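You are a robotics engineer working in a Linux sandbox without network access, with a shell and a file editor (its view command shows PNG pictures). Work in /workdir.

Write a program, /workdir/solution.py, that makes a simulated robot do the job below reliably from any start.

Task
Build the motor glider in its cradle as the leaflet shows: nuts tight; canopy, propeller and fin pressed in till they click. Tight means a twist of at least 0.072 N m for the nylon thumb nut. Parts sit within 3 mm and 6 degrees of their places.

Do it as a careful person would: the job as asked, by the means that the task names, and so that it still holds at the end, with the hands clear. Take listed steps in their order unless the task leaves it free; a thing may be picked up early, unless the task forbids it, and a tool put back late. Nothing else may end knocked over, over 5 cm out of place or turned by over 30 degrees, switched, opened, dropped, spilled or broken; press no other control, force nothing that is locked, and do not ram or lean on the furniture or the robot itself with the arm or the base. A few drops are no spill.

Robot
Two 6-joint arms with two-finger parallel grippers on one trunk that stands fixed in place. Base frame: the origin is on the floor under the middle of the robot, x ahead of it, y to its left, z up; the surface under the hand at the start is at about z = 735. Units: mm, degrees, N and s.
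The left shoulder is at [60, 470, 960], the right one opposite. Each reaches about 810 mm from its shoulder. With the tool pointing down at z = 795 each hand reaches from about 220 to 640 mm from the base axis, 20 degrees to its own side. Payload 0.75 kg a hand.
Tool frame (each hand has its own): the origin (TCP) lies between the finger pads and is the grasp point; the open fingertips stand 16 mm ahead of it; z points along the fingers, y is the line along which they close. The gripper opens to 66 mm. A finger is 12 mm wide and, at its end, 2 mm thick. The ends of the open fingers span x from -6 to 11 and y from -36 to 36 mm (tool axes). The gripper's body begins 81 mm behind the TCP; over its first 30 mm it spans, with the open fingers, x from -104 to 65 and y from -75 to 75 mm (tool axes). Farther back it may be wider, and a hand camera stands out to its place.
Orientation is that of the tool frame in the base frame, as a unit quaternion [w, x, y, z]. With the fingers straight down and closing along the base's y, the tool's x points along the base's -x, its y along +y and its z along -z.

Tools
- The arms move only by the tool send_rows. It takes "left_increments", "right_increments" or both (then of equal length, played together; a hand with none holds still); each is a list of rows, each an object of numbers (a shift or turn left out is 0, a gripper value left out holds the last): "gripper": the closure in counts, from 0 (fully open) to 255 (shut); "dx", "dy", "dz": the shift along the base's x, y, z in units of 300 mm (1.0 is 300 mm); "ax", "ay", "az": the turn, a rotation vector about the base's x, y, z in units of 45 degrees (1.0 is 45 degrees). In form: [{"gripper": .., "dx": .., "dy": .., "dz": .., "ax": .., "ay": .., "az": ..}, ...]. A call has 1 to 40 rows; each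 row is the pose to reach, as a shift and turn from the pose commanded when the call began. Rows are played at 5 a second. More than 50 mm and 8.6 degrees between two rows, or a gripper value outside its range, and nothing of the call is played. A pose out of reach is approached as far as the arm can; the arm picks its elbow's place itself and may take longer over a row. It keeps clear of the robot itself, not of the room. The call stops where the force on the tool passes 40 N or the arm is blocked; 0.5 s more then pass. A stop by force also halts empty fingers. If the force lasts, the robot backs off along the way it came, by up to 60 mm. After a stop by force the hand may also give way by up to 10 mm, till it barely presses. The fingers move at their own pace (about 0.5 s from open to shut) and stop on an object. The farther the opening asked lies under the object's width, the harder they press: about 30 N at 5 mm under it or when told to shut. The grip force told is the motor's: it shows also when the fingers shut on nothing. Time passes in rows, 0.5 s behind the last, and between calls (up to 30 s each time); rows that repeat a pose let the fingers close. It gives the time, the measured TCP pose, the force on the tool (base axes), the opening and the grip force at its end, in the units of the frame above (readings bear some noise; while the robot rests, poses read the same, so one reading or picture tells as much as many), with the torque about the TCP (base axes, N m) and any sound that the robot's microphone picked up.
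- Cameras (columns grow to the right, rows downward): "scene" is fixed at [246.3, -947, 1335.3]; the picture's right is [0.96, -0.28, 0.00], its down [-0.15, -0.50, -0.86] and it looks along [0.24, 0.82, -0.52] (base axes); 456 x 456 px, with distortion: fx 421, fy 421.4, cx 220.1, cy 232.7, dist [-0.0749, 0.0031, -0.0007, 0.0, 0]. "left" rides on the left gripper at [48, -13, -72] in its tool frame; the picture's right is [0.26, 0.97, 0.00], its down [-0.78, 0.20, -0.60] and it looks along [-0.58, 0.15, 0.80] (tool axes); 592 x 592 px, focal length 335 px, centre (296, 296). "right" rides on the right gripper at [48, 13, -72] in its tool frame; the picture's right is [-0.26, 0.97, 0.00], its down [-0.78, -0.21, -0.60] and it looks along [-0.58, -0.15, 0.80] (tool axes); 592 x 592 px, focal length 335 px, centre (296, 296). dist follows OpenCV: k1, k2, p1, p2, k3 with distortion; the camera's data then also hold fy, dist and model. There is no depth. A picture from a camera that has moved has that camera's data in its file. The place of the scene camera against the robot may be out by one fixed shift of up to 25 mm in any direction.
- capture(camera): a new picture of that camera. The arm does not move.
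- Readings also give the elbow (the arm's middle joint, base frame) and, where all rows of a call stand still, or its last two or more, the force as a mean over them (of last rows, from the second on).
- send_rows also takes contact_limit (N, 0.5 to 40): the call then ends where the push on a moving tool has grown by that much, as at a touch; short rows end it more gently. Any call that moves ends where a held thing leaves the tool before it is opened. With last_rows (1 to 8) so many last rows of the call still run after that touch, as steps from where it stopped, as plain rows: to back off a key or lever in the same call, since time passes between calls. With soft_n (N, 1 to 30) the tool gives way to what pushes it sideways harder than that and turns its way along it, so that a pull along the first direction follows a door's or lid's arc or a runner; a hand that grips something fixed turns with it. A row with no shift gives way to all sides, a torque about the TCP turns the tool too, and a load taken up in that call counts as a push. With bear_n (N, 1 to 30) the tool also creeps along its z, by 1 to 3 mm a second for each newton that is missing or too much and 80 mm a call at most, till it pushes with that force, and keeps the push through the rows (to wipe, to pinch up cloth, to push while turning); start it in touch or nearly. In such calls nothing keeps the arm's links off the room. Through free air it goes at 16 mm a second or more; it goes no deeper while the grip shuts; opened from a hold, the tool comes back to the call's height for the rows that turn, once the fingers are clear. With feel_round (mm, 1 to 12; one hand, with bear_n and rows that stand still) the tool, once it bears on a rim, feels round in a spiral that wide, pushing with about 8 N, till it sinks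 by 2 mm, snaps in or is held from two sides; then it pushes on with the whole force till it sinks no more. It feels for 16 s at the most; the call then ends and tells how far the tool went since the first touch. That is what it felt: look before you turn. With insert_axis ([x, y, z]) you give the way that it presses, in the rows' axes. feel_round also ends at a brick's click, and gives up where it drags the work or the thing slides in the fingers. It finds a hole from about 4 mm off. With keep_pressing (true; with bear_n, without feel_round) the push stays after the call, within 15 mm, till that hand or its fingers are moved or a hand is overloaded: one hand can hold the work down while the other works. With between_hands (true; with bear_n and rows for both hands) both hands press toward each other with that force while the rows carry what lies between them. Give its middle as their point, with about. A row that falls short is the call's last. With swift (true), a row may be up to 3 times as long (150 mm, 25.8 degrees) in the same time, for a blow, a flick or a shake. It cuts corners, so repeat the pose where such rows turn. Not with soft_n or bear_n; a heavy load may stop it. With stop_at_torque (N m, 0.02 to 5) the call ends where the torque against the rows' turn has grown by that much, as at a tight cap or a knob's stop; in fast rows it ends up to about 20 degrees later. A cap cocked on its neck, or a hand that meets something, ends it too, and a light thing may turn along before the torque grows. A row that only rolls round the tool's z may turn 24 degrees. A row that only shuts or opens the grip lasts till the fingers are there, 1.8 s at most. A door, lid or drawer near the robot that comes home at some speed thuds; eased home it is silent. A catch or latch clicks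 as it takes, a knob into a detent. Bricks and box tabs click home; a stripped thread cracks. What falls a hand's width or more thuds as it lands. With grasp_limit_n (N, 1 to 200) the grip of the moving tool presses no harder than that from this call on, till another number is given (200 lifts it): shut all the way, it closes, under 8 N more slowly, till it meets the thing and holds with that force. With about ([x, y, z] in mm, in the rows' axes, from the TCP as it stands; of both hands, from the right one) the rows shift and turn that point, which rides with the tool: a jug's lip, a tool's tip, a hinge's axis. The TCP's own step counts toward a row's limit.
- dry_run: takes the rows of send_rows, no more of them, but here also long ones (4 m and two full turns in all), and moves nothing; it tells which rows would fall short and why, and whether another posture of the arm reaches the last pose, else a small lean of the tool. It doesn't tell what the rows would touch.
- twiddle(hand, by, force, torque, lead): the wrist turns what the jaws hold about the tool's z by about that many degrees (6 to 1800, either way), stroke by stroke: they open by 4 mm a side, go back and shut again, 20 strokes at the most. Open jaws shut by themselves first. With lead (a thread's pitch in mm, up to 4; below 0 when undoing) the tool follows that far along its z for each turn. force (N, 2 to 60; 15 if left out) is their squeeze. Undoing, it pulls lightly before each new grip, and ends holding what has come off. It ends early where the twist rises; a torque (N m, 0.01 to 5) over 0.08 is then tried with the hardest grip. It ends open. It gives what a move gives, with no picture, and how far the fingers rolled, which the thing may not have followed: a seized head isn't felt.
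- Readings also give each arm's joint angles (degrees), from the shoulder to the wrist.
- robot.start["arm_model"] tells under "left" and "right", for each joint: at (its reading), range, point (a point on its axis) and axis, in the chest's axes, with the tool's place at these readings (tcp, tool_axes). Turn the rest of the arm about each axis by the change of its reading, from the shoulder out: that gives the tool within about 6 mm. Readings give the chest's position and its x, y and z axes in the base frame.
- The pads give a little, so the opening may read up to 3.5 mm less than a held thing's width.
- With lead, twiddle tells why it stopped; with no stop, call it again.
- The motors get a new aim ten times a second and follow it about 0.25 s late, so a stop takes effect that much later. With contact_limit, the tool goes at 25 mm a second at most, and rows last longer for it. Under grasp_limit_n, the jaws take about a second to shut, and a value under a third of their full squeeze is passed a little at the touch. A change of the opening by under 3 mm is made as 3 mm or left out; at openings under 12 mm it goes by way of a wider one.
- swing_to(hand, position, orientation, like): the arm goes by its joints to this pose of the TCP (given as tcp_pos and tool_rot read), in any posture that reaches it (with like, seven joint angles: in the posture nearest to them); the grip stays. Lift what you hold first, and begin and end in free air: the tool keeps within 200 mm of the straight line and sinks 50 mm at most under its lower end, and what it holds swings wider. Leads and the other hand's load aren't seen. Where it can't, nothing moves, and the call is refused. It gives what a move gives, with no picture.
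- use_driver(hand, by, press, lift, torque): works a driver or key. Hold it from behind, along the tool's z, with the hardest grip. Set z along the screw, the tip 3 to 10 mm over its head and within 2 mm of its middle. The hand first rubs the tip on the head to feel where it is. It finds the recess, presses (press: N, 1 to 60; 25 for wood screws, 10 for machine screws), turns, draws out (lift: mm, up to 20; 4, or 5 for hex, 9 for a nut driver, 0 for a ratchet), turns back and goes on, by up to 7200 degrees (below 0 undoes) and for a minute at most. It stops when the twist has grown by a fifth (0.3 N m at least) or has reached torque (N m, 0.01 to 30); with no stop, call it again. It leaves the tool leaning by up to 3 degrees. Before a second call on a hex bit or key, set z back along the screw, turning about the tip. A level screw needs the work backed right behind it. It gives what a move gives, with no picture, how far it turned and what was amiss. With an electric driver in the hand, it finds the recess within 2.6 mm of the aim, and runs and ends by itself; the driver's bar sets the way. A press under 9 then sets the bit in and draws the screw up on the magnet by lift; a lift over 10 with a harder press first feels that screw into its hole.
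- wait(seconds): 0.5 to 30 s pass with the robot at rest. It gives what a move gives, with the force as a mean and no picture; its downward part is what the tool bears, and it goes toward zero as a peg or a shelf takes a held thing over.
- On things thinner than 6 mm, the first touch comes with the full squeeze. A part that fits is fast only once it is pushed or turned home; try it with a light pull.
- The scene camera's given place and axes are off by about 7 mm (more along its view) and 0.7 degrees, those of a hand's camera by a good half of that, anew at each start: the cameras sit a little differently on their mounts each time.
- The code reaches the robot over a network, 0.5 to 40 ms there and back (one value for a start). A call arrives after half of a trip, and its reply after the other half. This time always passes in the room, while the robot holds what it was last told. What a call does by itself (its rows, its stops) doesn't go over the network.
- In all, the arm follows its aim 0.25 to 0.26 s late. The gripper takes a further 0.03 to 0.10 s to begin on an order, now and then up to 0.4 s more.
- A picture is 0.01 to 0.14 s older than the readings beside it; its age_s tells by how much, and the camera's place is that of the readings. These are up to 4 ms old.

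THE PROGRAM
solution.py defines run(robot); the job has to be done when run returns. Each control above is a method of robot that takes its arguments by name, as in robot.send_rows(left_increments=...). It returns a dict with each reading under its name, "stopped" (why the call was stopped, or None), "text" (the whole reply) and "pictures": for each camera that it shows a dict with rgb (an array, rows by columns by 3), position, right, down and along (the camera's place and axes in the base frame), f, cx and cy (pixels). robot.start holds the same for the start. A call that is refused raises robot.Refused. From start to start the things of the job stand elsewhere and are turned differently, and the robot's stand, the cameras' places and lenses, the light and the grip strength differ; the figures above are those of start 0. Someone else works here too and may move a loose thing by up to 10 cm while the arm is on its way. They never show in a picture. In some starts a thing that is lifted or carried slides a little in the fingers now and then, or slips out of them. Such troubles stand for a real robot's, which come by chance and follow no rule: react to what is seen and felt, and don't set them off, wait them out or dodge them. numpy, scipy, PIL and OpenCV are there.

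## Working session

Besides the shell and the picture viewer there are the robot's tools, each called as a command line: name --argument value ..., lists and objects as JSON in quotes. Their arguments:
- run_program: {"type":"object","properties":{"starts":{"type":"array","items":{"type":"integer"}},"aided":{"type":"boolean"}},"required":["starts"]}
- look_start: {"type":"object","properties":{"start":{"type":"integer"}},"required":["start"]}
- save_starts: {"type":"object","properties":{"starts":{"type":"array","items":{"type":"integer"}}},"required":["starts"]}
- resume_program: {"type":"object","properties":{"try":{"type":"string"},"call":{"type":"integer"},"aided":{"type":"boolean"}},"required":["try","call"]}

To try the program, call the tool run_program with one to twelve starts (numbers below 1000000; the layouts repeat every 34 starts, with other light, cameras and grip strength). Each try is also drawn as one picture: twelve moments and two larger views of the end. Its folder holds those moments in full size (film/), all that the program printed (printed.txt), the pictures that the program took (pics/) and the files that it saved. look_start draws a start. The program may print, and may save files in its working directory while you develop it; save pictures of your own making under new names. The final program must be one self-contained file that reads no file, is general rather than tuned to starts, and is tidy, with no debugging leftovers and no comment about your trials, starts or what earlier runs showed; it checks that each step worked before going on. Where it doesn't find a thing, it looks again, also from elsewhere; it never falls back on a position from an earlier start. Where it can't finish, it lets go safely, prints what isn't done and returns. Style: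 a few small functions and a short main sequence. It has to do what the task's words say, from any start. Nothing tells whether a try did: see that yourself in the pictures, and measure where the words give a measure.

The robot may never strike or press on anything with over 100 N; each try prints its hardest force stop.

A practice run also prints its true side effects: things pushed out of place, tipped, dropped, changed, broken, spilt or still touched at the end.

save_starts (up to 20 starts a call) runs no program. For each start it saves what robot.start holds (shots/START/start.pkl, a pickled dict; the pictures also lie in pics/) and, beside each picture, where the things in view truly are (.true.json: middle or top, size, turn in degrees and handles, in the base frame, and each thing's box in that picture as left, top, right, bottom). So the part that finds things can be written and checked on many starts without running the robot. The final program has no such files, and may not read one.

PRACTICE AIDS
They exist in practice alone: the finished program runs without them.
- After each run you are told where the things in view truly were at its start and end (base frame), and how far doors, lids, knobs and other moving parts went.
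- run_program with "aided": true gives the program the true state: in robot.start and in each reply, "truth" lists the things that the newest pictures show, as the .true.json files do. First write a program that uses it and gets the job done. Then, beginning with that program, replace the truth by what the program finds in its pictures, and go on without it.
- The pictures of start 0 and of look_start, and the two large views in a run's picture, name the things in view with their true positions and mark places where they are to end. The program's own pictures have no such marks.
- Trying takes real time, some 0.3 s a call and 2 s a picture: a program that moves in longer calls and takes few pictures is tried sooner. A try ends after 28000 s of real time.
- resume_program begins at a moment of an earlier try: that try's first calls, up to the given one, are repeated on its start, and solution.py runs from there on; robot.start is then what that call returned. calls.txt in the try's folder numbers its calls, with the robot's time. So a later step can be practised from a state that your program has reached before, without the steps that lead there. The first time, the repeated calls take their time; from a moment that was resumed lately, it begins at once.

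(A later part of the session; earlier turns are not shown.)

```bash
cd /workdir; cat src/c_view.py
```

```text
from b_model import *  #DEV


# ---------------------------------------------------------------- pictures

class View:
    """A picture with the pose of its camera and the things that may hide others in it."""

    def __init__(self, picture, camera):
        self.rgb = cv2.GaussianBlur(picture['rgb'].astype('f4'), (0, 0), 0.7)
        self.focal, self.centre = picture['f'], np.array([picture['cx'], picture['cy']]) - 0.5
        self.size = self.rgb.shape[0]
        self.camera = camera

    @staticmethod
    def planned(camera):
        """A blank view, to work out what a hand's camera would see."""
        return View(dict(rgb=np.zeros((592, 1, 3)), f=335, cx=296, cy=296), camera)

    def project(self, points):
        local = apply(inv(self.camera), points)
        return local[..., :2] / np.maximum(local[..., 2:], 1.0) * self.focal + self.centre

    def rays(self, pixels):
        return unit(np.c_[(pixels - self.centre) / self.focal, np.ones(len(pixels))]) @ self.camera[:3, :3].T

    def on_level(self, pixels, height):
        rays = self.rays(np.atleast_2d(pixels))
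        return self.camera[:3, 3] + rays * ((height - self.camera[2, 3]) / np.minimum(rays[:, 2:], -1e-3))

    def inside(self, pixels, margin):
        return np.all((pixels > margin) & (pixels < self.size - 1 - margin), -1)

    def colours(self, pixels):
        return cv2.remap(self.rgb, pixels.astype('f4'), None, cv2.INTER_LINEAR, borderMode=cv2.BORDER_REPLICATE)

    def depths(self, pixels, shape, frame):
        """For each solid of the shape, how far away it is behind each pixel."""
        eye, rays = apply(inv(frame), self.camera[:3, 3]), self.rays(pixels) @ frame[:3, :3]
        return np.array([solid.hit(eye, rays) for solid in shape.solids])

    def across(self, points, tangents):
        """Pixels of edge points, and the unit steps in the picture that lead outward across the edge."""
        pixels = self.project(points)
        along = unit(self.project(points + 0.1 * tangents) - pixels)
        return pixels, np.c_[-along[:, 1], along[:, 0]]

    def samples(self, shape, frame, others, spacing=4.0):
        """Points on the shape's edges that are in plain sight, in its own frame, with their tangents and tints."""
        eye, found = apply(inv(frame), self.camera[:3, 3]), [np.zeros((0, 11))]
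        for index, item in enumerate(shape.solids + shape.marks):
            for a, b in item.outline(eye) if item.tint is not None else ():
                count = int(min(norm(np.subtract(*self.project(apply(frame, (a, b))))) / spacing + 0.6, 150))
                shares = (np.arange(count)[:, None] + 0.5) / max(count, 1)
                found.append(np.c_[a + shares * (b - a), np.tile(np.r_[unit(b - a), item.tint, index, norm(b - a)], (count, 1))])
        found = np.vstack(found)
        found = found[self.inside(self.project(apply(frame, found[:, :3])), 4) & (apply(inv(self.camera) @ frame, found[:, :3])[:, 2] > 5)]
        pixels, outward = self.across(apply(frame, found[:, :3]), found[:, 3:6] @ frame[:3, :3].T)
        away, owner = norm(found[:, :3] - eye, axis=1), found[:, 9].astype(int)
        keep = self.depths(pixels, shape, frame).min(0) > away - 1.5
        beyond = self.depths(pixels + 2 * outward, shape, frame)
        for index, solid in enumerate(shape.solids):
            alike = [i for i, other in enumerate(shape.solids) if other.tint == solid.tint or other.tint is None]
            keep &= (owner != index) | np.isinf(beyond[alike].min(0))
        for (other, place), side in itertools.product(others, (-3, 3)):
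            keep &= self.depths(pixels + side * outward, other, place).min(0) > away - 0.5
        return found[keep, :3], found[keep, 3:6], found[keep, 6:9]

    def edges(self, pixels, outward, tints, reach):
        """Along each outward step, where the best edge of the right tint lies (nan where there is none)."""
        steps, along = np.arange(-reach - 3, reach + 3.1, 0.5), outward[:, ::-1] * (1, -1)
        lines = pixels[:, None] + steps[:, None] * outward[:, None]
        colours = sum(self.colours(lines + side * along[:, None]) for side in (-1.2, 0, 1.2)) / 3
        logs = np.log(colours + 12)
        contrast = np.einsum('ijk,ik->ij', logs[:, 2:-10] - logs[:, 10:-2], tints)
        slope = norm(colours[:, 6:-4] - colours[:, 4:-6], axis=2)
        before, here, after = slope[:, :-2], slope[:, 1:-1], slope[:, 2:]
        offsets = steps[6:-6]
        score = np.where((here >= before) & (here > after) & (here > 4) & (contrast > 0.1), np.minimum(contrast, 0.7), 0)
        score *= np.exp(-(offsets / reach) ** 2)
        rows, best = np.arange(len(pixels)), score.argmax(1)
        before, here, after = before[rows, best], here[rows, best], after[rows, best]
        exact = offsets[best] + 0.25 * (after - before) / np.maximum(2 * here - before - after, 1e-6)
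        return np.where(score[rows, best] > 0, exact, np.nan)

    def contrasts(self, shape, frame, shifts):
        """How well the shape's outline stands out with the shape shifted along its own axes by each of these."""
        points, tangents, tints = self.samples(shape, frame, ())
        _, outward = self.across(apply(frame, points), tangents @ frame[:3, :3].T)
        pixels = self.project(apply(frame, points + shifts[:, None]))
        inner, outer = [np.log(self.colours(pixels + side * outward) + 12) for side in (-4, 4)]
        return np.clip(np.sum((inner - outer) * tints, 2), 0, 0.5).mean(1)

    def fit(self, shape, frame, doubt, others=(), reaches=(8, 4, 2), about=None):
        """Moves a shape from a guessed pose until its edges lie on the picture's.

        doubt is the guess's covariance for a step about the given point. Returns the pose, its covariance, the number
        of edge points that agree and the number that should be in sight.
        """
        about, guess = frame[:3, 3] if about is None else about, frame
        prior = weight = inv(doubt)
        agree = np.zeros(0, bool)
        for reach in reaches:
            points, tangents, tints = self.samples(shape, frame, others)
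            if len(points) < 6:
                return guess, doubt, 0, len(points)
            pixels, outward = self.across(apply(frame, points), tangents @ frame[:3, :3].T)
            offsets = self.edges(pixels, outward, tints, reach)
            seen = np.isfinite(offsets)
            targets = pixels + outward * np.nan_to_num(offsets)[:, None]
            for scale in np.maximum(reach * np.array([1, 0.5, 0.35, 0.25]), 0.6):
                world, done = apply(frame, points), between(guess, frame, about)
                pixels, local = self.project(world), apply(inv(self.camera), world)
                miss = np.sum((pixels - targets) * outward, 1)
                pull = np.c_[outward, -np.sum(outward * local[:, :2], 1) / local[:, 2]] * self.focal / local[:, 2:] @ self.camera[:3, :3].T
                slopes = np.c_[pull, np.radians(np.cross(world - about - done[:3], pull))]
                trust = seen / (1 + (miss / scale) ** 2) ** 2 / max(reach / 2, 1) ** 2
                weight = slopes.T @ (slopes * trust[:, None]) + prior
                frame = moved(frame, -np.linalg.solve(weight, slopes.T @ (trust * miss) + prior @ done), about + done[:3])
            agree = seen & (np.abs(miss) < 1.2)
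        return frame, inv(weight), int(agree.sum()), len(agree)

    def board_mask(self):
        red, green, blue = np.moveaxis(cv2.GaussianBlur(self.rgb, (0, 0), 1.0) + 2, 2, 0)
        return (blue > 1.25 * red) & (blue < 3.4 * red) & (green > 1.1 * red) & (blue > 1.08 * green) & (blue < 1.85 * green) & (blue > 40)

    def grid_lines(self):
        """Pixels on the middle of the board's thin pale lines, and the lines' directions there."""
        mask = cv2.erode(self.board_mask().astype('u1'), np.ones((9, 9), 'u1')) > 0
        if mask.sum() < 500:
            return np.zeros((0, 2)), np.zeros((0, 2))
        smooth = cv2.GaussianBlur(np.log(self.rgb[..., 0] + self.rgb[..., 1] + 10), (0, 0), 1.2)
        dx, dy = cv2.Sobel(smooth, -1, 1, 0) / 8, cv2.Sobel(smooth, -1, 0, 1) / 8
        xx, xy, yy = [cv2.GaussianBlur(cv2.Sobel(a, -1, i, 1 - i) / 8, (0, 0), 0.6) for a, i in ((dx, 1), (dx, 0), (dy, 0))]
        strength = np.hypot((xx - yy) / 2, xy)
        crest = np.maximum(strength - (xx + yy) / 2, 0) * mask
        cos2, sin2, total = [cv2.GaussianBlur(a * crest, (0, 0), 3) for a in ((yy - xx) / 2, -xy, strength)]
        nx, ny = np.cos(np.arctan2(sin2, cos2) / 2), np.sin(np.arctan2(sin2, cos2) / 2)
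        bend = xx * nx * nx + 2 * xy * nx * ny + yy * ny * ny
        shift = -(dx * nx + dy * ny) / np.minimum(bend, -1e-6)
        on = mask & (bend < -3.5 * np.median(np.abs(bend[mask]))) & (np.abs(shift) < 0.55) & (np.hypot(cos2, sin2) > 0.7 * total)
        _, labels, boxes, _ = cv2.connectedComponentsWithStats(cv2.dilate(on.astype('u1'), np.ones((3, 3), 'u1')))
        on &= (np.hypot(boxes[:, 2], boxes[:, 3]) > 14)[labels]
        return np.argwhere(on)[:, ::-1] + shift[on][:, None] * np.c_[nx[on], ny[on]], np.c_[-ny[on], nx[on]]

    def find_board(self, doubt, hand):
        """Corrects a camera pose that is far off by the outlines of the board and the big things on it.

        Returns the pose's covariance, or None where they don't fit.
        """
        sparse = np.argwhere(np.ones((self.size // 10,) * 2))[:, ::-1] * 10
        sparse = sparse[(self.rays(sparse)[:, 2] < -0.4) & (self.rgb[sparse[:, 1], sparse[:, 0]].max(1) > 60)]
        votes, spots = np.where(self.board_mask()[sparse[:, 1], sparse[:, 0]], 1, -0.5), self.on_level(sparse, 0)
        shifts, eye, tries = np.arange(-250, 251, 5), self.camera[:3, 3], []
        for turn in range(-12, 13, 4):
            turned_spots = (spots - eye) @ rot(turn * Z).T + eye
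            on_x, on_y = [1.0 * (np.abs(turned_spots[:, i] + shifts[:, None]) < BOARD_HALF[i]) for i in (0, 1)]
            scores = on_x * votes @ on_y.T
            i, j = np.unravel_index(scores.argmax(), scores.shape)
            tries.append((scores[i, j], np.array([shifts[i], shifts[j], 0, 0, 0, turn])))
        fits, step = [], max(tries, key=lambda entry: entry[0])[1]
        below = apply(inv(moved(self.camera, step)), np.r_[eye[:2] + step[:2], 0])
        for tilt in ((0, 0), (3, 3), (3, -3), (-3, 3), (-3, -3)):
            camera = moved(self.camera, step)
            camera = moved(camera, np.r_[0, 0, 0, tilt, 0], apply(camera, below))
            frame, sure, agree, expected = self.fit(LANDMARKS, self.camera @ inv(camera), doubt, [hand], (32, 20, 12, 6, 3, 2), eye)
            fits.append((agree, expected, frame, sure))
        agree, expected, frame, sure = max(fits, key=lambda entry: entry[0])
        self.camera = inv(frame) @ self.camera
        return 4 * sure + spread(1, 1, 1, 0.2, 0.2, 0.2) if agree > max(150, 0.55 * expected) else None

    def fit_grid(self, doubt):
        """Refines the camera's pose from the grid; returns the weight of that measurement, or None if there is none."""
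        pixels, directions = self.grid_lines()
        steep = self.rays(pixels)[:, 2] < -0.3
        pixels, directions, guess = pixels[steep], directions[steep], self.camera
        if len(pixels) < 100:
            return None
        planes = unit(np.cross(self.rays(pixels), self.rays(pixels + directions)))
        axes = (np.abs(planes[:, 1]) < np.abs(planes[:, 0])).astype(int)
        straight = np.abs(planes[np.arange(len(axes)), axes]) < 0.12
        pixels, along = pixels[straight], np.eye(3)[axes[straight]]
        for scale in (8, 5, 3, 2, 1, 1, 0.6, 0.6):
            rays, spots = self.rays(pixels), self.on_level(pixels, 0)
            for i, lines in enumerate(GRID):
                spots[:, i] = np.where(along[:, i], spots[:, i], lines[np.abs(spots[:, i, None] - lines).argmin(1)])
            planes = np.cross(spots - self.camera[:3, 3], along)
            gain = self.focal / norm((planes @ self.camera[:3, :3])[:, :2], axis=1) / (rays @ self.camera[:3, 2])
            miss = gain * np.sum(planes * rays, 1)
            slopes = gain[:, None] * np.c_[np.cross(rays, along), np.radians(np.cross(rays, planes))]
            weighted = slopes.T / (1 + (miss / scale) ** 2) ** 2 / 4
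            self.camera = moved(self.camera, -np.linalg.solve(weighted @ slopes + inv(doubt) / 4, weighted @ miss + inv(doubt) / 4 @ between(guess, self.camera)))
        agree = np.abs(miss) < 1.2
        return weighted @ slopes + inv(doubt) / 4 if agree.sum() > 80 and agree.mean() > 0.6 else None
```

```bash
cd /workdir; cat src/d_arm.py src/e_kit.py
```

```text
from c_view import *  #DEV


# ---------------------------------------------------------------- the arms

UPPER_ARM, FOREARM, HAND = np.array([59.55, 0.0, 300.0]), 300.0, 199.8
LOWEST, HIGHEST = np.array([-120, -90, 27, -150, 12, -166]), np.array([120, 66, 160, 150, 120, 166])
STICTION = np.array([0.23, 0.42, 0.3, 0.07, 0.07, 0.07])
STIFFNESS = np.radians([43, 265, 227, 78, 37, 10.4]) * 1000
SCATTER = spread(0.3, 0.3, 0.3, 0.15, 0.15, 0.15)


def tool_for(joints):
    """The tool's pose, from the shoulder."""
    upper = rot(joints[0] * Z) @ rot(joints[1] * Y)
    fore = upper @ rot(joints[2] * Y)
    hand = fore @ rot(joints[3] * Z) @ rot(joints[4] * Y) @ rot(joints[5] * Z)
    return pose(upper @ UPPER_ARM + FOREARM * fore[:, 2] + HAND * hand[:, 2], hand)


def joints_for(tools):
    """Joint angles for one or many tool poses; out of reach the arm is stretched toward them."""
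    wrist = tools[..., :3, 3] - HAND * tools[..., :3, 2]
    (x, y, z), far, upper, crook = np.moveaxis(wrist, -1, 0), norm(wrist, axis=-1), norm(UPPER_ARM), np.arctan2(*UPPER_ARM[::2])
    waist = np.arctan2(y, x)
    shoulder = np.arctan2(np.hypot(x, y), z) - np.arccos(np.clip((far ** 2 + upper ** 2 - FOREARM ** 2) / (2 * upper * far), -1, 1)) - crook
    elbow = np.arccos(np.clip((far ** 2 - upper ** 2 - FOREARM ** 2) / (2 * upper * FOREARM), -1, 1)) + crook
    (cw, cp), (sw, sp) = np.cos([waist, shoulder + elbow])[..., None], np.sin([waist, shoulder + elbow])[..., None]
    out, side, up = cw * tools[..., 0, :3] + sw * tools[..., 1, :3], cw * tools[..., 1, :3] - sw * tools[..., 0, :3], tools[..., 2, :3]
    down, along = cp * out - sp * up, sp * out + cp * up
    return np.degrees(np.stack([waist, shoulder, elbow, np.arctan2(side[..., 2], down[..., 2]), np.arccos(np.clip(along[..., 2], -1, 1)),
                                np.arctan2(along[..., 1], -along[..., 0])], -1))


def spare(joints):
    """How far the joints are from the nearest end of their working range."""
    return np.minimum(joints - LOWEST, HIGHEST - joints).min(-1)


def slopes(function, values, about=None):
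    """How the pose that a function gives changes with each of its values."""
    here = function(values)
    return np.array([between(here, function(values + step), about) for step in 0.01 * np.eye(len(values))]).T / 0.01


def subdivided(path, shift=32.0, turn=7.0):
    """A path of joint angles in steps that move the tool by no more than these."""
    result = []
    for start, end in zip(path, path[1:]):
        tools = [tool_for(joints) for joints in np.linspace(start, end, 7)]
        steps = np.array([between(a, b) for a, b in zip(tools, tools[1:])])
        count = 6 * max(norm(steps[:, :3], axis=1).max() / shift, norm(steps[:, 3:], axis=1).max() / turn)
        result += list(np.linspace(start, end, int(count) + 2)[1:])
    return np.array(result)


def camera_of(picture):
    return pose(picture['position'], np.array([picture['right'], picture['down'], picture['along']]).T)


class Arm:
    """One arm with its hand and camera. It learns how its readings differ from where the hand truly is."""

    def __init__(self, robot, side):
        self.robot, self.side = robot, side
        self.shoulder = np.add(robot.start['chest position'], robot.start['arm_model'][side]['point'][1])
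        self.errors, self.sightings = np.zeros(18), []
        self.prior = self.error_doubt = spread(40, 40, 8, 0.7, 0.7, 0.7, 0.7, 0.7, 0.7, 3, 3, 3, 1, 1, 1, 0.4, 0.4, 0.4)
        self.read(robot.start)
        self.given_mount = inv(tool_for(self.joints)) @ pose(-self.shoulder) @ camera_of(robot.start['pictures'][side])
        self.mount, self.mount_doubt = self.given_mount, spread(4, 4, 4, 0.4, 0.4, 0.4)
        self.load = self.hold = self.aim = None

    def read(self, reply):
        w, *axis = reply[self.side + '_tool_rot']
        turn = 2 * np.degrees(np.arctan2(norm(axis), w)) * unit(np.array(axis))
        self.joints = joints_for(pose(reply[self.side + '_tcp_pos'] - self.shoulder, turn))
        self.gap = reply[self.side + '_finger_gap']
        self.force, self.moment = np.array(reply[self.side + '_wrist_force']), np.array(reply[self.side + '_moment'])
        return reply

    def ends(self, errors):
        """What the errors put before and behind the chain of joints."""
        return pose(self.shoulder - (520, 0, 747) + errors[:3], errors[3:6]), pose(errors[12:15], errors[15:])

    def tool_at(self, joints, errors=None):
        errors = self.errors if errors is None else errors
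        base, tip = self.ends(errors)
        return base @ tool_for(joints + errors[6:12]) @ tip

    def joints_at(self, tools):
        base, tip = self.ends(self.errors)
        return joints_for(inv(base) @ tools @ inv(tip)) - self.errors[6:12]

    @property
    def tool(self):
        return self.tool_at(self.joints)

    @property
    def hand(self):
        return fingers(self.gap), self.tool

    # ------------------------------------------------------------ seeing

    def camera_slopes(self, joints):
        return slopes(lambda errors: self.tool_at(joints, errors) @ self.mount, self.errors)

    def look(self, picture=None):
        """Takes a picture, and improves the arm's calibration by what it shows of the board."""
        picture = picture or self.robot.capture(camera=self.side)['pictures'][self.side]
        self.joints = joints_for(pose(-self.shoulder) @ camera_of(picture) @ inv(self.given_mount))
        view, change = View(picture, self.tool @ self.mount), self.camera_slopes(self.joints)
        doubt = change @ self.error_doubt @ change.T + 4 * SCATTER
        if np.diag(doubt)[:3].max() > 5 ** 2 or np.diag(doubt)[3:].max() > 1.2 ** 2:
            doubt = view.find_board(doubt, (fingers(self.gap - 6), self.tool))
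        weight = None if doubt is None else view.fit_grid(doubt)
        if weight is not None:
            self.sightings.append([self.joints, view.camera, inv(inv(weight) + SCATTER), change])
            self.calibrate()
        view.camera = self.tool @ self.mount
        return view

    def calibrate(self):
        for _ in range(3):
            total, pull = inv(self.prior), inv(self.prior) @ self.errors
            for index, sighting in enumerate(self.sightings):
                joints, camera, weight, change = sighting
                if len(self.sightings) < 8:
                    change = sighting[3] = self.camera_slopes(joints)
                miss = between(camera, self.tool_at(joints) @ self.mount)
                if len(self.sightings) > 4:
                    weight = weight / (1 + miss @ weight @ miss / 20)
                total, pull = total + change.T @ weight @ change, pull + change.T @ weight @ miss
            self.error_doubt = inv(total)
            self.errors = self.errors - self.error_doubt @ pull

    def find_fingers(self, view):
        """Measures where the camera sits on the hand; tells whether the fingers stood out well enough for that."""
        tool, shape, doubt = view.camera @ inv(self.mount), fingers(self.gap), self.mount_doubt
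        shifts = corners(*np.outer(np.sqrt(np.diag(doubt)[:3]), np.linspace(-1.5, 1.5, 9)))
        guess = tool @ pose(shifts[view.contrasts(shape, tool, shifts).argmax()] * (doubt[0, 0] > 4))
        found, doubt, agree, expected = view.fit(shape, guess, turned(doubt, tool), reaches=(6, 4, 2))
        note('fingers', agree, expected, between(self.given_mount, inv(found) @ view.camera))  #DEV
        if agree > 0.85 * expected:
            self.mount, self.mount_doubt = inv(found) @ view.camera, turned(4 * doubt, inv(tool)) + spread(0.1, 0.1, 0.2, 0.05, 0.05, 0.05)
            self.calibrate()
        return agree > 0.85 * expected

    # ------------------------------------------------------------ moving

    def step(self, steps, gap=None, **options):
        """Sends shifts and turns from the pose last commanded."""
        rows = [dict(zip(('dx', 'dy', 'dz', 'ax', 'ay', 'az'), step)) for step in (np.array(steps) / (300, 300, 300, 45, 45, 45)).tolist()]
        for row, opening in zip(rows, np.broadcast_to(gap, len(rows)) if gap is not None else ()):
            row['gripper'] = int(np.clip((66.2 - opening) / 0.2612, 0, 255)) if opening else 255
        reply = self.read(self.robot.send_rows(**{self.side + '_increments': rows}, **options))
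        if self.aim is not None:
            self.aim = None if reply['stopped'] else moved(self.aim, steps[-1])
        return reply

    def send(self, aims, gap=None, touching=False, **options):
        """Sends joint angles. In free air the arm is taken to be where it was last sent; in touch its aim is kept track of."""
        start = tool_for(self.joints) if self.aim is None else self.aim
        self.aim = start if touching else None
        return self.step([between(start, tool_for(aim)) for aim in aims], gap, **options)

    def play(self, path, gap=None, **options):
        """Goes through joint angles from where the arm is now, a little ahead of them to overcome friction."""
        lead = STICTION * np.tanh(np.diff(np.vstack([self.joints, path]), axis=0) / 0.1)
        return self.send(np.vstack([path + lead, path[-1] + lead[-1], path[-1]]), gap, **options)

    def follow(self, path, gap=None):
        """Goes along a path of any length through free air."""
        path = subdivided([self.joints, *path])
        while len(path):
            turns = [norm(rotvec(tool_for(joints) @ inv(tool_for(self.joints)))) for joints in path[:36]]
            count = int(np.sum(np.maximum.accumulate(turns) < 150))
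            stopped = self.play(path[:count], gap)['stopped']
            if stopped and 'reach' not in stopped and 'short' not in stopped:
                raise Trouble(stopped)
            path = path[count:]
            path = subdivided([self.joints, *path], 40, 8) if len(path) else path

    def glide(self, goal, gap=None, step=10.0, **options):
        """Goes to a tool pose near by on a straight line."""
        start, change = self.tool, between(self.tool, goal)
        count = int(max(norm(change[:3]) / step, norm(change[3:]) / 5)) + 1
        path = self.joints_at(np.array([moved(start, change * share) for share in np.linspace(0, 1, count + 1)[1:]]))
        path[:, 2] = np.maximum(path[:, 2], 17)
        return self.play(path, gap, **options)

    def close_in(self, goal, straight, way=Z, gap=None):
        """Backs off and comes to a pose, on a straight line for the last stretch.

        The joints always arrive from the same side, so friction shifts them alike each time and a repeat makes up for it.
        """
        axes = self.ends(self.errors)[0][:3, :3]
        step, way = (between(self.tool, goal).reshape(2, 3) @ axes).ravel(), way @ axes
        aside = rot(self.joints[0] * Z) @ (-9, 8, 14) + 8 * (way - way[2] * Z)
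        clear, top = max(straight + step[:3] @ way, 0) * way, step + np.r_[straight * way + aside, 0, 0, 0]
        start = np.r_[clear, 0, 0, 0]
        count = int(max(norm((top - start)[:3]) / 20, norm(top[3:]) / 4)) + 2
        rows = [start] * (1 + int(norm(clear) / 10)) if clear.any() else []
        rows = [row * (index + 1) / len(rows) for index, row in enumerate(rows)] + [*np.linspace(start, top, count)[1:], top, top]
        rows += [top - np.r_[share * aside, 0, 0, 0] for share in (0.3, 0.55, 0.8)]
        rows += [step + np.r_[height * way, 0, 0, 0] for height in np.linspace(straight, 0, int(straight / 3) + 2)]
        self.step(rows, gap)

    def miss(self, goal, point):
        """How far a point that rides with the tool is from its mark at the goal, and how far the tool is turned."""
        return between(goal, self.tool, point)

    def giving(self, force, point):
        """How far beyond its joint angles the arm must aim to push with a force at a point."""
        return np.degrees(slopes(self.tool_at, self.joints, point)[:3].T @ force) / STIFFNESS

    def push(self, goal, force, point, rows=4):
        """Aims for a pose and beyond it, so that the tool pushes with a force if it is held up there."""
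        start = self.joints if self.aim is None else joints_for(self.aim)
        end = self.joints_at(goal) + self.giving(force, point)
        count = max(rows, len(subdivided([start, end], 25, 5)))
        return self.send([*np.linspace(start, end, count + 1)[1:], end], touching=True)

    def relax(self):
        """Takes back whatever the arm aims beyond where it is."""
        if self.aim is not None:
            self.send(subdivided([joints_for(self.aim), self.joints], 15, 3))

    def grip(self, gap, **options):
        self.step([np.zeros(6)], gap, **options)
from d_arm import *  #DEV


# ---------------------------------------------------------------- the parts and how to hold them

def pinches(point, axis, width, leans, cost=0.0, skews=(0,)):
    """Tool poses in a part's frame that close along an axis on a point, each with the width held and a cost."""
    result = []
    for lean, side, skew in itertools.product(leans, (1, -1), skews):
        across = rot(skew * Z) @ axis
        along = rot(lean * across) @ (X if axis[2] else -Z)
        turn = np.c_[np.cross(side * across, along), side * across, along]
        result.append((pose(point - turn @ PINCH, turn), width / np.cos(np.radians(skew)) + abs(skew) / 5, cost + abs(skew) / 5))
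    return result


def box_pinches(size, high):
    result = pinches(high * Z, X, size[0], range(-55, 56, 5)) + pinches(high * Z, Y, size[1], range(-55, 56, 5), 0.3)
    return result + [grip for axis, width in zip((X, Y, Z), size) for grip in pinches(size[2] / 2 * Z, axis, width, range(0, 360, 15), 1)]


def rests(shape):
    """The poses in which a shape lies on a level top at the origin, the upright one first."""
    planes, result = ConvexHull(shape.points).equations, []
    heights = -(planes[:, :3] @ shape.middle + planes[:, 3])
    for down in (-Z, X, -X, Y, -Y, Z):
        best = np.argmin(heights + 1000 * (planes[:, :3] @ down < 0.95))
        axis = np.cross(planes[best, :3], -Z)
        turn = rot(angle(planes[best, :3], -Z) * (unit(axis) if norm(axis) > 1e-6 else Y))
        result.append(pose(heights[best] * Z - turn @ shape.middle, turn))
    return result


class Part:
    """A piece of the kit. Its seat is in the fuselage's frame; it goes in against its way, and over its depth."""

    def __init__(self, name, shape, seat, depth, grips, twins=1, home=None, way=Z, clicks=False, squeeze=200):
        self.name, self.shape, self.seat, self.depth, self.way, self.clicks = name, shape, pose(seat), depth, way, clicks
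        self.grips, self.widths, self.costs = map(np.array, zip(*grips))
        self.twins = np.array([pose(turn=turn * Z) for turn in np.arange(twins) * 360 / twins])
        self.rests, self.cloud = rests(shape), shape.cloud(6)
        self.frame, self.done, self.squeeze = home, False, squeeze


def kit():
    """The parts in the leaflet's order."""
    leans = range(-55, 56, 5)
    battery, receiver = Shape([Solid(bevelled(16, 44, 20, 1.5), YELLOW)]), Shape([Solid(bevelled(14, 22, 20, 1.5), DARK)])
    parts = [Part('battery', battery, (0, 136, 54), 10, box_pinches((16, 44, 20), 15), 2),
             Part('receiver', receiver, (0, 96, 54), 10, box_pinches((14, 22, 20), 15), 2)]
    grips = pinches((0, 5, 15), X, 11, range(-55, 11, 5)) + pinches(15 * Z, Y, 22, leans) + box_pinches((11, 22, 20), 15)[92:]
    parts += [Part('servo', servo_shape(), (0, y, 54), 10, grips) for y in (-39, -71)]
    grips = [grip for y in (0, -25, 25) for grip in pinches((0, y, 6), X, 42, leans, abs(y) / 15, (0, -15, 15, -30, 30))]
    parts.append(Part('canopy', canopy_shape(), (0, 123.3, DECK), 16, grips, clicks=True))
    parts.append(Part('propeller', propeller_shape(), (0, 200, 56), 12, pinches((0, 16, -1), X, 26, leans),
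                      home=pose((2, 370, 21), 8.5 * Y), way=Y, clicks=True))
    grips = [grip for x in (-45, 45) for grip in pinches((x, -4, -1), Y, 51, leans)]
    parts.append(Part('tailplane', tailplane_shape(), (0, -176, DECK), 4, grips, home=pose((20, -285, 10)), squeeze=4))
    parts.append(Part('fin', fin_shape(), (0, -176, 53), 16, pinches((0, -6, 50), X, 5, leans), home=pose((100, -385, 0)), clicks=True))
    grips = [grip for lean in range(-50, -24, 5) for grip in pinches((0, 40, 9) - rot(lean * X) @ (3 * Z), X, 32, [lean])]
    parts.append(Part('wing', WING, (0, 28, 80), 20, grips, home=WING_HOME, squeeze=25))
    grips = pinches(7.5 * Z, X, 15.5, range(-135, 136, 5)) + pinches(6 * Z, Z, 12, range(0, 360, 15), 1)
    return parts + [Part('nut', nut_shape(), (0, y, WING_TOP), 11, grips, 24) for y in STUDS]
```

```bash
cd /workdir; cat src/f_plan.py src/h_job.py
```

```text
from e_kit import *  #DEV


# ---------------------------------------------------------------- planning

class Bench:
    """The arms and what is known of the things on the table."""

    def __init__(self, robot):
        self.arms = [Arm(robot, side) for side in ('left', 'right')]
        self.parts, self.fuselage = kit(), FUSELAGE_HOME

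    def things(self, but=None):
        loads = [arm.load for arm in self.arms]
        lying = [(part.shape, part.frame) for part in self.parts if part is not but and part not in loads and part.frame is not None]
        return [(GROUND, pose()), (STANDS, pose()), (FUSELAGE, self.fuselage)] + lying

    def room(self, points, slack, but=None):
        """The least room between some points and the things."""
        return min(shape.distance(apply(inv(frame), points), slack) for shape, frame in self.things(but))

    def opening(self, part, frame, grip):
        """How far the fingers can open round a part in a grip without touching anything, or None."""
        tool, width = frame @ part.grips[grip], part.widths[grip]
        points, slack = hand_cloud(width + 1.5)
        if part.shape.distance(apply(part.grips[grip], points), 0 * slack) < 0 or self.room(apply(tool, points), slack, part) < 1:
            return None
        for gap in np.minimum(width + np.array([22, 14, 7]), 66):
            points, slack = hand_cloud(gap)
            if self.room(apply(tool, points), slack, part) > (gap - width) / 8:
                return gap
        return None

    def hold_costs(self, part, frames, way=Z):
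        """How awkward each grip is for each arm with the part at each frame; inf where it is out of reach."""
        tools = np.asarray(frames)[:, None] @ part.grips
        leans = np.degrees(np.arccos(np.clip(-tools[..., 2, 2], -1, 1)))
        fair = leans < np.where(tools[..., 2, 0] > 0, 46, 56)
        costs = np.full((len(frames), len(self.arms), len(part.grips)), np.inf)
        for index, arm in enumerate(self.arms):
            left = np.minimum(spare(arm.joints_at(tools[fair])), spare(arm.joints_at(pose(way * (part.depth + 8)) @ tools[fair])))
            costs[:, index][fair] = np.where(left > 0, (leans[fair] / 25) ** 2 + 8 / (np.abs(left) + 4), np.inf)
        return costs + part.costs

    def spots(self, part, count=36):
        """Free places on the board for putting a part down, well spread."""
        half = norm(part.shape.high - part.shape.low) / 2
        places = corners(np.arange(-175, 130, 15), np.arange(-420, 421, 30), [0])
        things = self.things(part)[1:]
        free = np.min([solid.distance(apply(inv(frame), places + lift * Z)) for shape, frame in things for solid in shape.solids
                       for lift in (8, 50)], 0)
        free = np.minimum(np.minimum(free, 70), (BOARD_HALF - np.abs(places[:, :2])).min(1) + 8) - half
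        chosen = []
        for index in np.argsort(-free):
            if free[index] > 6 and all(norm(places[index] - places[other]) > 70 for other in chosen):
                chosen.append(index)
        return places[chosen][:count], 25 / (free[chosen][:count] + 10)

    def chain(self, part, frames, costs, starts, goals):
        """The cheapest way from one of the first frames to one of the last, as (from, to, arm, grip) for each carry."""
        checked = {}
        while True:
            ends = np.where(np.arange(len(frames)) >= len(frames) - goals, 0, np.inf)
            stages = []
            for _ in range(3):
                totals = costs + ends[:, None, None]
                finish = costs + totals.min(0)
                stages.append((totals.argmin(0), finish))
                ends = np.minimum(ends, finish.min((1, 2)) + 5)
                ends[:starts] = np.inf
            here = int(finish[:starts].min((1, 2)).argmin())
            if np.isinf(finish[here].min()):
                return None
            carries = []
            while here < len(frames) - goals:
                targets, finish = stages.pop()
                arm, grip = np.unravel_index(finish[here].argmin(), finish[here].shape)
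                carries.append((here, targets[arm, grip], arm, grip))
                here = targets[arm, grip]
            for node, grip in [(node, grip) for *nodes, _, grip in carries for node in nodes]:
                if (node, grip) not in checked:
                    checked[node, grip] = self.opening(part, frames[node], grip)
                if checked[node, grip] is None:
                    costs[node, :, grip] = np.inf
                    break
            else:
                return carries

    def plan(self, part):
        """The next carry toward a part's seat: the arm, the grip, the frames it goes from and to, and whether it is the last."""
        starts, goals = part.frame @ part.twins, self.fuselage @ part.seat @ part.twins
        first, last = self.hold_costs(part, starts), self.hold_costs(part, goals, part.way)
        last[:, :, np.abs(part.grips[:, :3, 1]).max(1) < 0.999] = np.inf
        frames, costs = np.r_[starts, goals], np.r_[first, last]
        carries = self.chain(part, frames, costs, len(starts), len(goals))
        for lying in ([part.rests[:1], part.rests[:3]] if carries is None else []):
            places, crowded = self.spots(part)
            stops = np.array([pose(place, turn * Z) @ rest for place in places for turn in range(0, 360, 30) for rest in lying]).reshape(-1, 4, 4)
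            middle = self.hold_costs(part, stops) + np.repeat(crowded, 12 * len(lying))[:, None, None]
            frames, costs = np.r_[starts, stops, goals], np.r_[first, middle, last].astype('f4')
            carries = self.chain(part, frames, costs, len(starts), len(goals))
            if carries:
                break
        if carries is None:
            raise Trouble(f'the {part.name} cannot be reached')
        start, end, arm, grip = carries[0]
        return self.arms[arm], grip, frames[start], frames[end], len(carries) == 1

    def route(self, arm, goal, gap):
        """Joint angles that lead to the goal's, over whatever is in the way."""
        points, slack = hand_cloud(gap)
        points = np.r_[points[::4], np.zeros((0, 3)) if arm.load is None else apply(arm.hold, arm.load.cloud)]

        def room(joints):
            return self.room(apply(arm.tool_at(joints), points), np.zeros(len(points)))

        needed = min(20, room(arm.joints) - 1, room(goal) - 1)
        for lift in (0, 4, 8, 14, 22, 32):
            up = np.array([0, -lift, 0, 0, 0, 0])
            path = [arm.joints + up, goal + up, goal] if lift else [goal]
            over = subdivided([arm.joints + up, goal + up], 15, 6)
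            if all(room(joints) > (20 if lift else needed) for joints in over):
                break
        return path

    def travel(self, arm, goal, gap=None):
        """Takes a hand to a pose in free air."""
        joints = np.clip(arm.joints_at(goal), LOWEST - 4, HIGHEST + 4)
        arm.follow(self.route(arm, joints, arm.gap if gap is None else max(gap, arm.gap)), gap)
from f_plan import *  #DEV


# ---------------------------------------------------------------- handling the parts

def screens(bench, arm, but=None):
    """What may hide a part, or the fuselage, from an arm's camera."""
    held = [] if arm.load in (None, but) else [(arm.load.shape, arm.tool @ arm.hold)]
    return bench.things(but)[1:] + [arm.hand] + held


def measure(bench, arm, view, part, reaches=(12, 6, 3, 2)):
    """Refines where a resting part is; tells whether it is there."""
    middle = apply(part.frame, part.shape.middle)
    frame, _, agree, expected = view.fit(part.shape, part.frame, spread(4, 4, 0.2, 0.3, 0.3, 8), screens(bench, arm, part), reaches, middle)
    note('measure', part.name, agree, expected, between(part.frame, frame, middle))  #DEV
    if agree > max(12, 0.55 * expected):
        part.frame = frame
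        return True
    return False


def squashed(arm):
    """The shape of the held part; foam is narrower in the grip."""
    if arm.load.squeeze > 50:
        return arm.load.shape
    return arm.load.shape.at(np.diag([*(1 + ((arm.gap + 2) / arm.width - 1) * arm.hold[1, :3].round() ** 2), 1]))


def measure_load(bench, arm, view, doubt):
    """Refines how a part sits in the fingers; tells whether it is there."""
    tool, part = arm.tool, arm.load
    frame, _, agree, expected = view.fit(squashed(arm), tool @ arm.hold, turned(doubt, tool), screens(bench, arm, part), (10, 5, 3, 2), apply(tool, PINCH))
    note('load', part.name, agree, expected, between(arm.hold, inv(tool) @ frame, PINCH))  #DEV
    if agree > max(12, 0.5 * expected):
        arm.hold = inv(tool) @ frame
        return True
    return False


def measure_fuselage(bench, arm, view, point, sunk=0.3):
    """Refines where the fuselage lies, which has a little play in its cradle and gives under a push."""
    others = [thing for thing in screens(bench, arm) if thing[0] is not FUSELAGE]
    guess = moved(FUSELAGE_HOME, bench.fuselage[1, 3] * Y)
    frame, _, agree, expected = view.fit(FUSELAGE, guess, spread(0.7, 3, sunk, sunk / 4, 0.5, 0.2), others, (10, 5, 3, 2), point)
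    note('fuselage', agree, expected, between(FUSELAGE_HOME, frame, point))  #DEV
    if agree > max(25, 0.6 * expected):
        bench.fuselage = frame
        return True
    return False


def park(bench, arm):
    side = 1 if arm.side == 'left' else -1
    bench.travel(arm, arm.tool_at(np.array([-12 * side, -8, 95, 0, 85, 0])), 66)


def rehearse(arm, goal, straight, way=Z):
    """Practises an approach short of its end, until the hand arrives on the mark."""
    for attempt in range(4):
        arm.close_in(goal, straight, way)
        miss = arm.miss(goal, apply(goal, PINCH))
        note('rehearsed', miss)  #DEV
        if norm(miss[:3]) < 2.5:
            break


def pick(bench, arm, part, grip, frame):
    """Takes a part off the table."""
    part.frame, width = frame, part.widths[grip]
    gap = bench.opening(part, frame, grip)
    pinch = apply(frame @ part.grips[grip], PINCH)
    near = apply(frame, part.cloud)
    rise = near[norm((near - pinch)[:, :2], axis=1) < 45, 2].max() - pinch[2] + 6
    bench.travel(arm, pose((rise + 10) * Z) @ frame @ part.grips[grip] @ pose(-25 * Z), gap)
    if not measure(bench, arm, arm.look(), part):
        raise Trouble(f'the {part.name} is not where it was')
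    rehearse(arm, pose((rise + 2) * Z) @ part.frame @ part.grips[grip], rise)
    measure(bench, arm, arm.look(), part)
    goal = part.frame @ part.grips[grip]
    for attempt in range(5):
        arm.close_in(goal, rise)
        miss = arm.miss(goal, apply(goal, PINCH))
        note('at grip', miss, arm.force)  #DEV
        if norm(miss[:3]) < 1.6 + 0.3 * attempt:
            break
    arm.grip(0, grasp_limit_n=part.squeeze)
    arm.step([np.zeros(6)] * 3)
    note('gripped', arm.gap, width, arm.miss(goal, apply(goal, PINCH)), arm.force)  #DEV
    if not width - (4.5 if part.squeeze > 50 else 22) < arm.gap < width + 3:
        raise Trouble(f'the {part.name} was missed')
    arm.load, arm.hold, arm.width = part, inv(arm.tool) @ part.frame, width
    measure_load(bench, arm, arm.look(), spread(2, 2, 1, 1, 1, 3))
    arm.glide(pose((part.depth + 15) * Z) @ arm.tool)


def sight_seat(bench, arm):
    """Holds the part where it hides least of its seat, and measures both."""
    part, mouth, choices = arm.load, seat_at(bench, arm.load, arm.load.depth)[:3, 3], []
    for shift in ((0, 0, 25), (-30, 0, 25), (30, 0, 25), (0, -45, 30), (0, 45, 30), (0, 70, 25)):
        tool = pose(shift) @ holding(bench, arm, part.depth + 5)
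        view = View.planned(tool @ arm.mount)
        points, tangents, _ = view.samples(FUSELAGE, bench.fuselage, [(part.shape, tool @ arm.hold), (fingers(arm.gap), tool)])
        weights = 1 / (1 + (norm(apply(bench.fuselage, points) - mouth, axis=1) / 60) ** 2)
        if spare(arm.joints_at(tool)) > -4:
            choices.append((min(*(weights @ tangents[:, :2] ** 2), 12) - norm(shift) / 15, shift, tool))
    _, shift, tool = max(choices, key=lambda choice: choice[0])
    note('sight', shift, [round(choice[0]) for choice in choices])  #DEV
    bench.travel(arm, tool)
    view = arm.look()
    measure_load(bench, arm, view, spread(0.7, 0.3, 0.7, 0.3, 1, 0.3))
    measure_fuselage(bench, arm, view, mouth)


def hover(bench, arm, part, frame):
    """Brings a held part in front of its seat."""
    part.seat = inv(bench.fuselage) @ frame
    sight_seat(bench, arm)
    rehearse(arm, holding(bench, arm, part.depth + 7), 12, part.way)
    view = arm.look()
    measure_load(bench, arm, view, spread(0.5, 0.3, 0.5, 0.3, 1, 0.3))
    measure_fuselage(bench, arm, view, seat_at(bench, part, part.depth)[:3, 3])


def seat_at(bench, part, height):
    return bench.fuselage @ pose(part.way * height) @ part.seat


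def holding(bench, arm, height):
    """The tool's pose with the held part that far out of its seat."""
    return seat_at(bench, arm.load, height) @ inv(arm.hold)
```

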